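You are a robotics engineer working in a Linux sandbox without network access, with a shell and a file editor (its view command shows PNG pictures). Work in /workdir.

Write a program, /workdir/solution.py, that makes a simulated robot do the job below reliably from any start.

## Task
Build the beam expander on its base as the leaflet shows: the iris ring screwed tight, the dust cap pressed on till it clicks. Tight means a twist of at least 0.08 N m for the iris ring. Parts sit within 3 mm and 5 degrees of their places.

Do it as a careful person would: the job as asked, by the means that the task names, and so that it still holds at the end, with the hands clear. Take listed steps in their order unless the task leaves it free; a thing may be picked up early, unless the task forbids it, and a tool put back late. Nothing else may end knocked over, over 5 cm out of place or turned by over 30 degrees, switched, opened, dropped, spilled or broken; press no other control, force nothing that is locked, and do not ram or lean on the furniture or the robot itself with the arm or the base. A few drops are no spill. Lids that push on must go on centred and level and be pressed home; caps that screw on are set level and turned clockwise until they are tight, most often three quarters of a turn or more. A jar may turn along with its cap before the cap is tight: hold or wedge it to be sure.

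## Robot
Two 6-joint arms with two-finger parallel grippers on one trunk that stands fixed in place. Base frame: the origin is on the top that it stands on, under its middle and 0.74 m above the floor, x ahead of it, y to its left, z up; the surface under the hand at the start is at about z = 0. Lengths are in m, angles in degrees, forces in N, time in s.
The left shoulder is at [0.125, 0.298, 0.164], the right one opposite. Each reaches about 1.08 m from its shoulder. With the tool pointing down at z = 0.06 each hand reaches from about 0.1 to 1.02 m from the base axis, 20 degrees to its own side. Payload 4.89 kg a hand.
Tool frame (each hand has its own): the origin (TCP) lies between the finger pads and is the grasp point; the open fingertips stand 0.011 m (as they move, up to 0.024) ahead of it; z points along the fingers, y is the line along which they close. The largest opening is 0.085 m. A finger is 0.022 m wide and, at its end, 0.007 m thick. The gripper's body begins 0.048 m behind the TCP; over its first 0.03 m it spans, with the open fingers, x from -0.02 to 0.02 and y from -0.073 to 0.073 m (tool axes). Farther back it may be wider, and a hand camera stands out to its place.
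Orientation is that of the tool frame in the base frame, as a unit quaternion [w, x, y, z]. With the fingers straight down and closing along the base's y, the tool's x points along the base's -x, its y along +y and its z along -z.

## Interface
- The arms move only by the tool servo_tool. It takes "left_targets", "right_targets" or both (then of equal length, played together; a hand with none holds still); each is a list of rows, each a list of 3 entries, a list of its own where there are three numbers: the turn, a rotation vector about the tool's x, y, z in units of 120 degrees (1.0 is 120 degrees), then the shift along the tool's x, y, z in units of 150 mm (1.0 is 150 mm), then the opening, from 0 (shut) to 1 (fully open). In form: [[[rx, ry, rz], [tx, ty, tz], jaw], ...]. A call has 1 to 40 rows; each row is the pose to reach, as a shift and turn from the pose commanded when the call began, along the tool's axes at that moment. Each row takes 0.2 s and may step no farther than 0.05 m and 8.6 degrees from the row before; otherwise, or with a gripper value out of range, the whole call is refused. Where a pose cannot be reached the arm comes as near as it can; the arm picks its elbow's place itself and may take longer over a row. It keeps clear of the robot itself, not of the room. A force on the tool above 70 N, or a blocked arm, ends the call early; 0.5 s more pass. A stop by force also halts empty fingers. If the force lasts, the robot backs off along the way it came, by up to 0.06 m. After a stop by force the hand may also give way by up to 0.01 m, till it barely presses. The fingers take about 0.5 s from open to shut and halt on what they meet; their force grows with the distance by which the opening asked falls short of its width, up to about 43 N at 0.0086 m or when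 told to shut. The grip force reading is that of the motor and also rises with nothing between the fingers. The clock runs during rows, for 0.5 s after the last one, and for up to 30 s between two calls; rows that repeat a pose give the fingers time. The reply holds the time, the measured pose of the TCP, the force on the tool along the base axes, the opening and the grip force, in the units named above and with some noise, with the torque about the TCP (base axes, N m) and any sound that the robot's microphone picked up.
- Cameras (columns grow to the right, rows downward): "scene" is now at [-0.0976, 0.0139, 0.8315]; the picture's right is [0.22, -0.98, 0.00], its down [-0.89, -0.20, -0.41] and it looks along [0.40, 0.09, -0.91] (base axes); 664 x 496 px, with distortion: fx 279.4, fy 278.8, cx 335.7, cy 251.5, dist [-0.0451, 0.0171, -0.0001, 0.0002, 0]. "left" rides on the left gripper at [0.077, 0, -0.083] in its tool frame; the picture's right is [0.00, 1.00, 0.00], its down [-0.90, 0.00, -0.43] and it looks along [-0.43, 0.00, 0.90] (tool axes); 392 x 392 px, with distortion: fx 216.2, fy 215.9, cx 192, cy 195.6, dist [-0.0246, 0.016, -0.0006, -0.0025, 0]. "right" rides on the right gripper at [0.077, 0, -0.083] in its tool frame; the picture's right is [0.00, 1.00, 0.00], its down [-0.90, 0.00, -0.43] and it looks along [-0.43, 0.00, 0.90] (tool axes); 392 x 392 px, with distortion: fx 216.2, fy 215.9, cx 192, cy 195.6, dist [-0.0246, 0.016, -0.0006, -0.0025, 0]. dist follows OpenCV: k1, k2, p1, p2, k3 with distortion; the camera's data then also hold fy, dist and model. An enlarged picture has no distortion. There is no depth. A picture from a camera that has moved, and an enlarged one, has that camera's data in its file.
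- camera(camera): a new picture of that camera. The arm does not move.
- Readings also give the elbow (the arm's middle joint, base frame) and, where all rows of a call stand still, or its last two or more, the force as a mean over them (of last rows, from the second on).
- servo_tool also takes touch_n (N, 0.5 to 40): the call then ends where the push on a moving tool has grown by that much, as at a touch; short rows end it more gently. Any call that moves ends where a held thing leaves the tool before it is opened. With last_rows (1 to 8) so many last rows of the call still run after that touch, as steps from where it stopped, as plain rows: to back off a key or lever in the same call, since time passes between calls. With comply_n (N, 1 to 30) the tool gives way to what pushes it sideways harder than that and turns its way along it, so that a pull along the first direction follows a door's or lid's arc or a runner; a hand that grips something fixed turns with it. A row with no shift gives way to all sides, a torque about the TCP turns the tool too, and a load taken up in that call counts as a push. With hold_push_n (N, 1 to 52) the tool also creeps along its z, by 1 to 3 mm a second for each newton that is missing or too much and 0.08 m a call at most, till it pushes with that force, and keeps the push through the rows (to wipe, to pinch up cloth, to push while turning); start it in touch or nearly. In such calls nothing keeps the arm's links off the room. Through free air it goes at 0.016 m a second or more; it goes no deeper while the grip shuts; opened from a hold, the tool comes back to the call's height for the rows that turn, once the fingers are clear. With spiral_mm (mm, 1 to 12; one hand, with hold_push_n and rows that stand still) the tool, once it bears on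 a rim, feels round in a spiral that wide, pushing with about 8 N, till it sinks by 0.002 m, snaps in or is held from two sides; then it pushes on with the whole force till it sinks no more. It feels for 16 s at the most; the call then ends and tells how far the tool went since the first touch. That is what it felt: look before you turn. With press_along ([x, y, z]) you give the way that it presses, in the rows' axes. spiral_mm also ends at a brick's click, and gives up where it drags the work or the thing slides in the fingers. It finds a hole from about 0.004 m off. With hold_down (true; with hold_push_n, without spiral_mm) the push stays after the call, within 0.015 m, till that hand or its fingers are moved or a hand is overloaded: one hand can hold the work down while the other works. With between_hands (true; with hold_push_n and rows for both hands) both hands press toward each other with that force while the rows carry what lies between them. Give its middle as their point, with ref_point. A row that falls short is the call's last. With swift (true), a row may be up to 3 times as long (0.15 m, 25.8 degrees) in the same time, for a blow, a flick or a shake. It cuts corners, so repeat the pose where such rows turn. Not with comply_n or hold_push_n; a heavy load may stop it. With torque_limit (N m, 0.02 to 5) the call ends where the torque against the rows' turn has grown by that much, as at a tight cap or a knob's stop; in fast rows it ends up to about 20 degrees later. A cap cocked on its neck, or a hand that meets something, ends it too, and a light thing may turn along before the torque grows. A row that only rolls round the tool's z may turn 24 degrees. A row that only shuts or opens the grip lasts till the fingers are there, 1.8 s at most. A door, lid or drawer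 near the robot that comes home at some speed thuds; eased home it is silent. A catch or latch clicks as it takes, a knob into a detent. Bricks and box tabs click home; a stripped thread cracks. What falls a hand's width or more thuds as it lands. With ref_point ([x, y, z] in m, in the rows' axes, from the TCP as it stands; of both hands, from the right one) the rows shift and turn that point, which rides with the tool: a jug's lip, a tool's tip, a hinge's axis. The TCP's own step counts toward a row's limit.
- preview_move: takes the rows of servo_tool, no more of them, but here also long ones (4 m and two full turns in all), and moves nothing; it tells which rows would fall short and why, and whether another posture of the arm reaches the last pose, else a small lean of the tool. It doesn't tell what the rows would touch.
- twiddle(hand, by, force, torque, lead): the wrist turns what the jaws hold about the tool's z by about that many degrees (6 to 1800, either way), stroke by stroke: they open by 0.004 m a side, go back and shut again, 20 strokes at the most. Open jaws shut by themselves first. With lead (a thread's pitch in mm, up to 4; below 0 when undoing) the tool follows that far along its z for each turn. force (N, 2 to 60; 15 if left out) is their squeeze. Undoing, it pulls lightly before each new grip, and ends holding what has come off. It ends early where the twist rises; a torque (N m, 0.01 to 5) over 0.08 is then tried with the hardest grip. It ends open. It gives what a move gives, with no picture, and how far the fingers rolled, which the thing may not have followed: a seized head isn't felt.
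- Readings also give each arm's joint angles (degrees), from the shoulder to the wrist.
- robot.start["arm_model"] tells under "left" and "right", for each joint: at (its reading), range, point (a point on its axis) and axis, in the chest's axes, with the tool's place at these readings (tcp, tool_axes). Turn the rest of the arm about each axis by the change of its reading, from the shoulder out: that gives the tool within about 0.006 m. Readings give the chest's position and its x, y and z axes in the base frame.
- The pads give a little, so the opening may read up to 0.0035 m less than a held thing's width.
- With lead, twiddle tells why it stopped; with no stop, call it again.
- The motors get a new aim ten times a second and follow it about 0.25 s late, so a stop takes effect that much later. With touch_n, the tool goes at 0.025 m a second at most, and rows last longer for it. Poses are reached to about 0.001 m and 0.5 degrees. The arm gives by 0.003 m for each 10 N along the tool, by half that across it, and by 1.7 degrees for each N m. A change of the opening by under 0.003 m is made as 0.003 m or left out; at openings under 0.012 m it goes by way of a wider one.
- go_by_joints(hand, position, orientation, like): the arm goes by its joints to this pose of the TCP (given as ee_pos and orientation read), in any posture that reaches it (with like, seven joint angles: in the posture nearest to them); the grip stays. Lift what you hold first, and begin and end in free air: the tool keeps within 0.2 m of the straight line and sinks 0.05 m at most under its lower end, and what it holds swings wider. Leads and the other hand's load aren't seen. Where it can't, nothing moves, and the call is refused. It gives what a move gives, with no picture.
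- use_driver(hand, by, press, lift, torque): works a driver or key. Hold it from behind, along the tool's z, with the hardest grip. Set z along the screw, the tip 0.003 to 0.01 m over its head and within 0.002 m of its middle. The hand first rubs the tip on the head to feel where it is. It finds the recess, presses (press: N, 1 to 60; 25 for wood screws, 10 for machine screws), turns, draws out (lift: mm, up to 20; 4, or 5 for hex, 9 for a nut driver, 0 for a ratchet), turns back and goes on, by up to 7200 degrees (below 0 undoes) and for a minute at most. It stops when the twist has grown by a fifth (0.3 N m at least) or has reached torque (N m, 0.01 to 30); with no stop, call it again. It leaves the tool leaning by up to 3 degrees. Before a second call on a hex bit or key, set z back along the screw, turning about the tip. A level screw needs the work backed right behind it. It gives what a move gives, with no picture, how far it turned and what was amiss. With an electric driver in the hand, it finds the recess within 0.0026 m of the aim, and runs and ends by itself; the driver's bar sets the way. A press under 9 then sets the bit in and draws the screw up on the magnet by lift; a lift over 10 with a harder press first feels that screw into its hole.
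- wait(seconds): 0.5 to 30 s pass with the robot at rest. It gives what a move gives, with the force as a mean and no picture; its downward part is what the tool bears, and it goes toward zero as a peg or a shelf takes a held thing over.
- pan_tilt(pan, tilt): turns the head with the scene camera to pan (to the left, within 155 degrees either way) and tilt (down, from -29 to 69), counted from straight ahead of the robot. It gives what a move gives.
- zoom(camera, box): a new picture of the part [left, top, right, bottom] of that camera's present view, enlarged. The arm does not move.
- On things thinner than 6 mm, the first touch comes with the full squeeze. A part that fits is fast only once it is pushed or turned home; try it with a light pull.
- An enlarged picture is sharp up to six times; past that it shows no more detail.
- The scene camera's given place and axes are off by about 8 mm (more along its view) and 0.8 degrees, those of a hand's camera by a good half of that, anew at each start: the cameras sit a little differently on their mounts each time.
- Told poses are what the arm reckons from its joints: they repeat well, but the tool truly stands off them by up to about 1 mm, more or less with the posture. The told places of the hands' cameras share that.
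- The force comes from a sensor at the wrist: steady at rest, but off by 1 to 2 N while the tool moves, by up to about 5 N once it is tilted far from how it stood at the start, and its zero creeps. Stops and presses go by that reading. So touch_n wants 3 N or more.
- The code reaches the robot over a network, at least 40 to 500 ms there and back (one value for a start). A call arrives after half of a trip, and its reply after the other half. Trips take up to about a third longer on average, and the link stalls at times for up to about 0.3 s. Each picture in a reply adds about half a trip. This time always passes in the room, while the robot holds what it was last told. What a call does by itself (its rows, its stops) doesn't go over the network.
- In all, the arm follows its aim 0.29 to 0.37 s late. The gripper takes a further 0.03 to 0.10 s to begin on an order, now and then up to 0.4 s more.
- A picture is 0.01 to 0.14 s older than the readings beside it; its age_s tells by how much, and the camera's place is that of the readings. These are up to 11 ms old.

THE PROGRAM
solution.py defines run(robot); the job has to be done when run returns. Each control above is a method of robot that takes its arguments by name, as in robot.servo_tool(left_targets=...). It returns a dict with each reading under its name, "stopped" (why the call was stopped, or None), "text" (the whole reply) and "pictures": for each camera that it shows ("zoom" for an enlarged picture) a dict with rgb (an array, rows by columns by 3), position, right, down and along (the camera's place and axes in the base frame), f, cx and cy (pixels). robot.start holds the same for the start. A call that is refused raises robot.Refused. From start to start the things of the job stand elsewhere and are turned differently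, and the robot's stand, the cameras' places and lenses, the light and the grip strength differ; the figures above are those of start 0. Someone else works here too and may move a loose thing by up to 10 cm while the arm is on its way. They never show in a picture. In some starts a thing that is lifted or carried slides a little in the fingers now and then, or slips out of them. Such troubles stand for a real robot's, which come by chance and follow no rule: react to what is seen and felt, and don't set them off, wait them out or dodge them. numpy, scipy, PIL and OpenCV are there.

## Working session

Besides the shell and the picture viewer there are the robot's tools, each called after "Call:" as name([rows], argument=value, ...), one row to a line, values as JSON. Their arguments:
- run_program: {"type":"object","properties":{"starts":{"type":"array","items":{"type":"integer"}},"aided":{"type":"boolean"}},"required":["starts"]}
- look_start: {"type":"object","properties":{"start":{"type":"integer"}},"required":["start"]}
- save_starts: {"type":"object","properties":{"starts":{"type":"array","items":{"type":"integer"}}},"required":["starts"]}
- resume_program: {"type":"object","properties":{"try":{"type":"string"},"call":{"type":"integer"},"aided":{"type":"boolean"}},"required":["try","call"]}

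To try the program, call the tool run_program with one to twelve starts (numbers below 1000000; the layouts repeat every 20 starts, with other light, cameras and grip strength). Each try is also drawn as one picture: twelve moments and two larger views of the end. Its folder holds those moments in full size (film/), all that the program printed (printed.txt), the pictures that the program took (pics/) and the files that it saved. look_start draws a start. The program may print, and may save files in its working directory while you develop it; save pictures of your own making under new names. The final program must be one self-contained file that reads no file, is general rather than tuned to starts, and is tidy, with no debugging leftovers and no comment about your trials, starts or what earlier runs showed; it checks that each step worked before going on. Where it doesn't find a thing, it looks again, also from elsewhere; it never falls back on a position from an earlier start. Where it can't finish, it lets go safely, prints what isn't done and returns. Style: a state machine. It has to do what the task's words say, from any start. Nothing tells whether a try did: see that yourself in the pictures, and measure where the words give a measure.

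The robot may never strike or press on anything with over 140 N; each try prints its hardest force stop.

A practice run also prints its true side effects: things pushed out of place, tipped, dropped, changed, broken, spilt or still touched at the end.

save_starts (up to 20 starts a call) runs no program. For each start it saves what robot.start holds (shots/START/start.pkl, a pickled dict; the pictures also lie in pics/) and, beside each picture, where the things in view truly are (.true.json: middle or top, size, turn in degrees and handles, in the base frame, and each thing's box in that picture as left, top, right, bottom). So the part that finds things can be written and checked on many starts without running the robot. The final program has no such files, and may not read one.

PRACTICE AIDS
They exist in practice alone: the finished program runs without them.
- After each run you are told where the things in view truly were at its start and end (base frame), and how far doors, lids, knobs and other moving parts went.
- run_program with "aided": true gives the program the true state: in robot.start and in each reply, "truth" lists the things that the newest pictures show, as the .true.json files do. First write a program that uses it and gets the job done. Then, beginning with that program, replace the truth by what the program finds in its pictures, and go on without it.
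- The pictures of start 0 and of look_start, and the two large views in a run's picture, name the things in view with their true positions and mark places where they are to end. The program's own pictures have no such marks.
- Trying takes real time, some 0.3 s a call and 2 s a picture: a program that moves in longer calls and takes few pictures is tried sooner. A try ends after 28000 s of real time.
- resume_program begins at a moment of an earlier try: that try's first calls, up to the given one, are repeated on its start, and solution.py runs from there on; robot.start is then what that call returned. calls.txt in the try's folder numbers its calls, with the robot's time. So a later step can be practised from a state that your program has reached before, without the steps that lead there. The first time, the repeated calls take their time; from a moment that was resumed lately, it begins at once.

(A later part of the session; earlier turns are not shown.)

View /workdir/pics/final_ends.jpg

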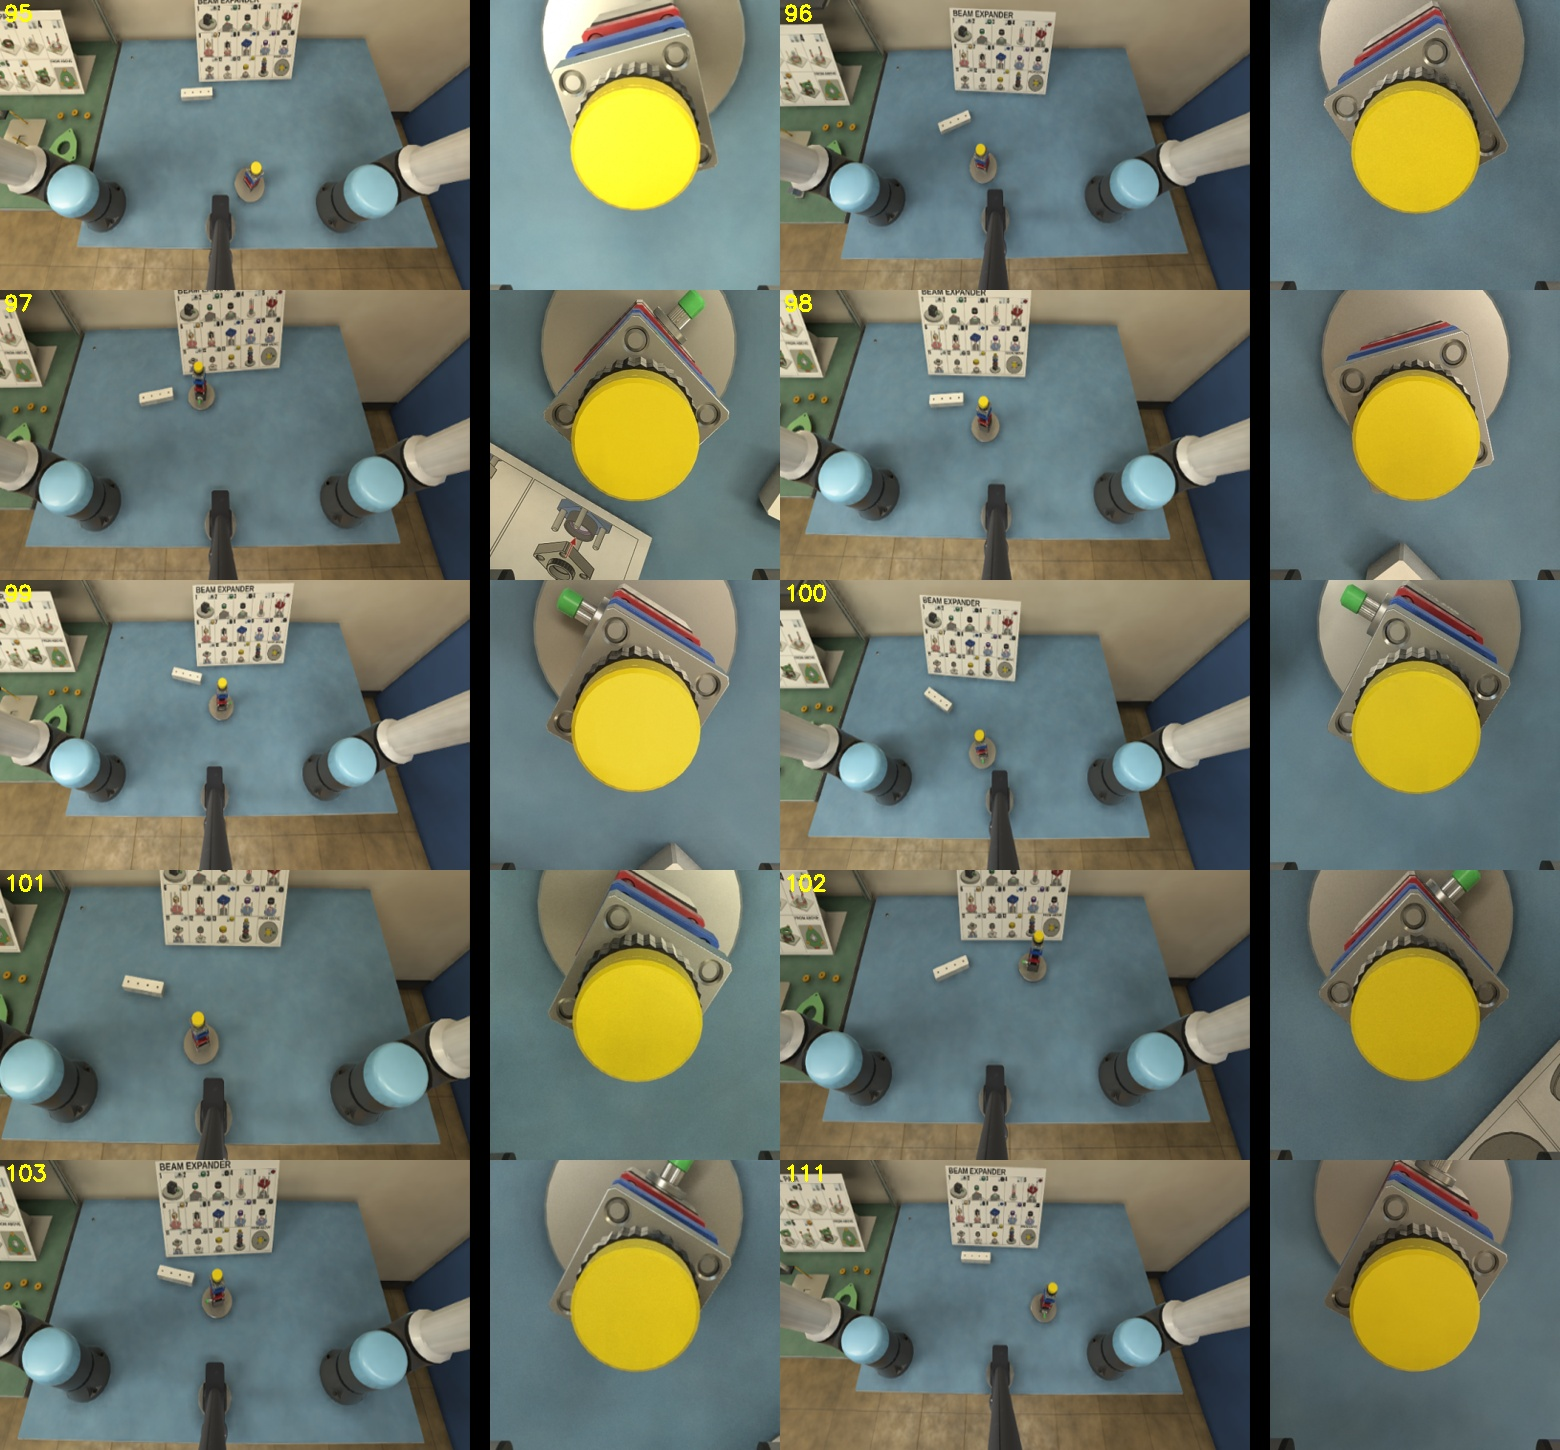

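```bash
cd /workdir && md5sum solution.py dev/old/v60/solution.py 2>/dev/null; python3 -c "import ast;ast.parse(open('solution.py').read());print('parses')"; wc -l solution.py; grep -nE "open\(|imread|imwrite|np\.(load|save)|pickle|truth" solution.py | head; ls -d runs/061_*; for d in runs/061_*; do echo "== $d"; cat $d/printed.txt | head -12; done
```

```text
ff23d30075a429e929d463fb3f6613f4  solution.py
ff23d30075a429e929d463fb3f6613f4  dev/old/v60/solution.py
parses
2171 solution.py
runs/061_start100
runs/061_start101
runs/061_start102
runs/061_start103
runs/061_start111
runs/061_start95
runs/061_start96
runs/061_start97
runs/061_start98
runs/061_start99
== runs/061_start100
== runs/061_start101
the long lens tube slipped out of the fingers
== runs/061_start102
== runs/061_start103
the blue cage plate is not where it was
== runs/061_start111
the left arm fell short of its goal
== runs/061_start95
the green lens cell is not where it was
the dust cap slipped out of the fingers
== runs/061_start96
== runs/061_start97
the fingers did not get the gold waveplate cell
== runs/061_start98
== runs/061_start99
the green lens cell is not where it was
```

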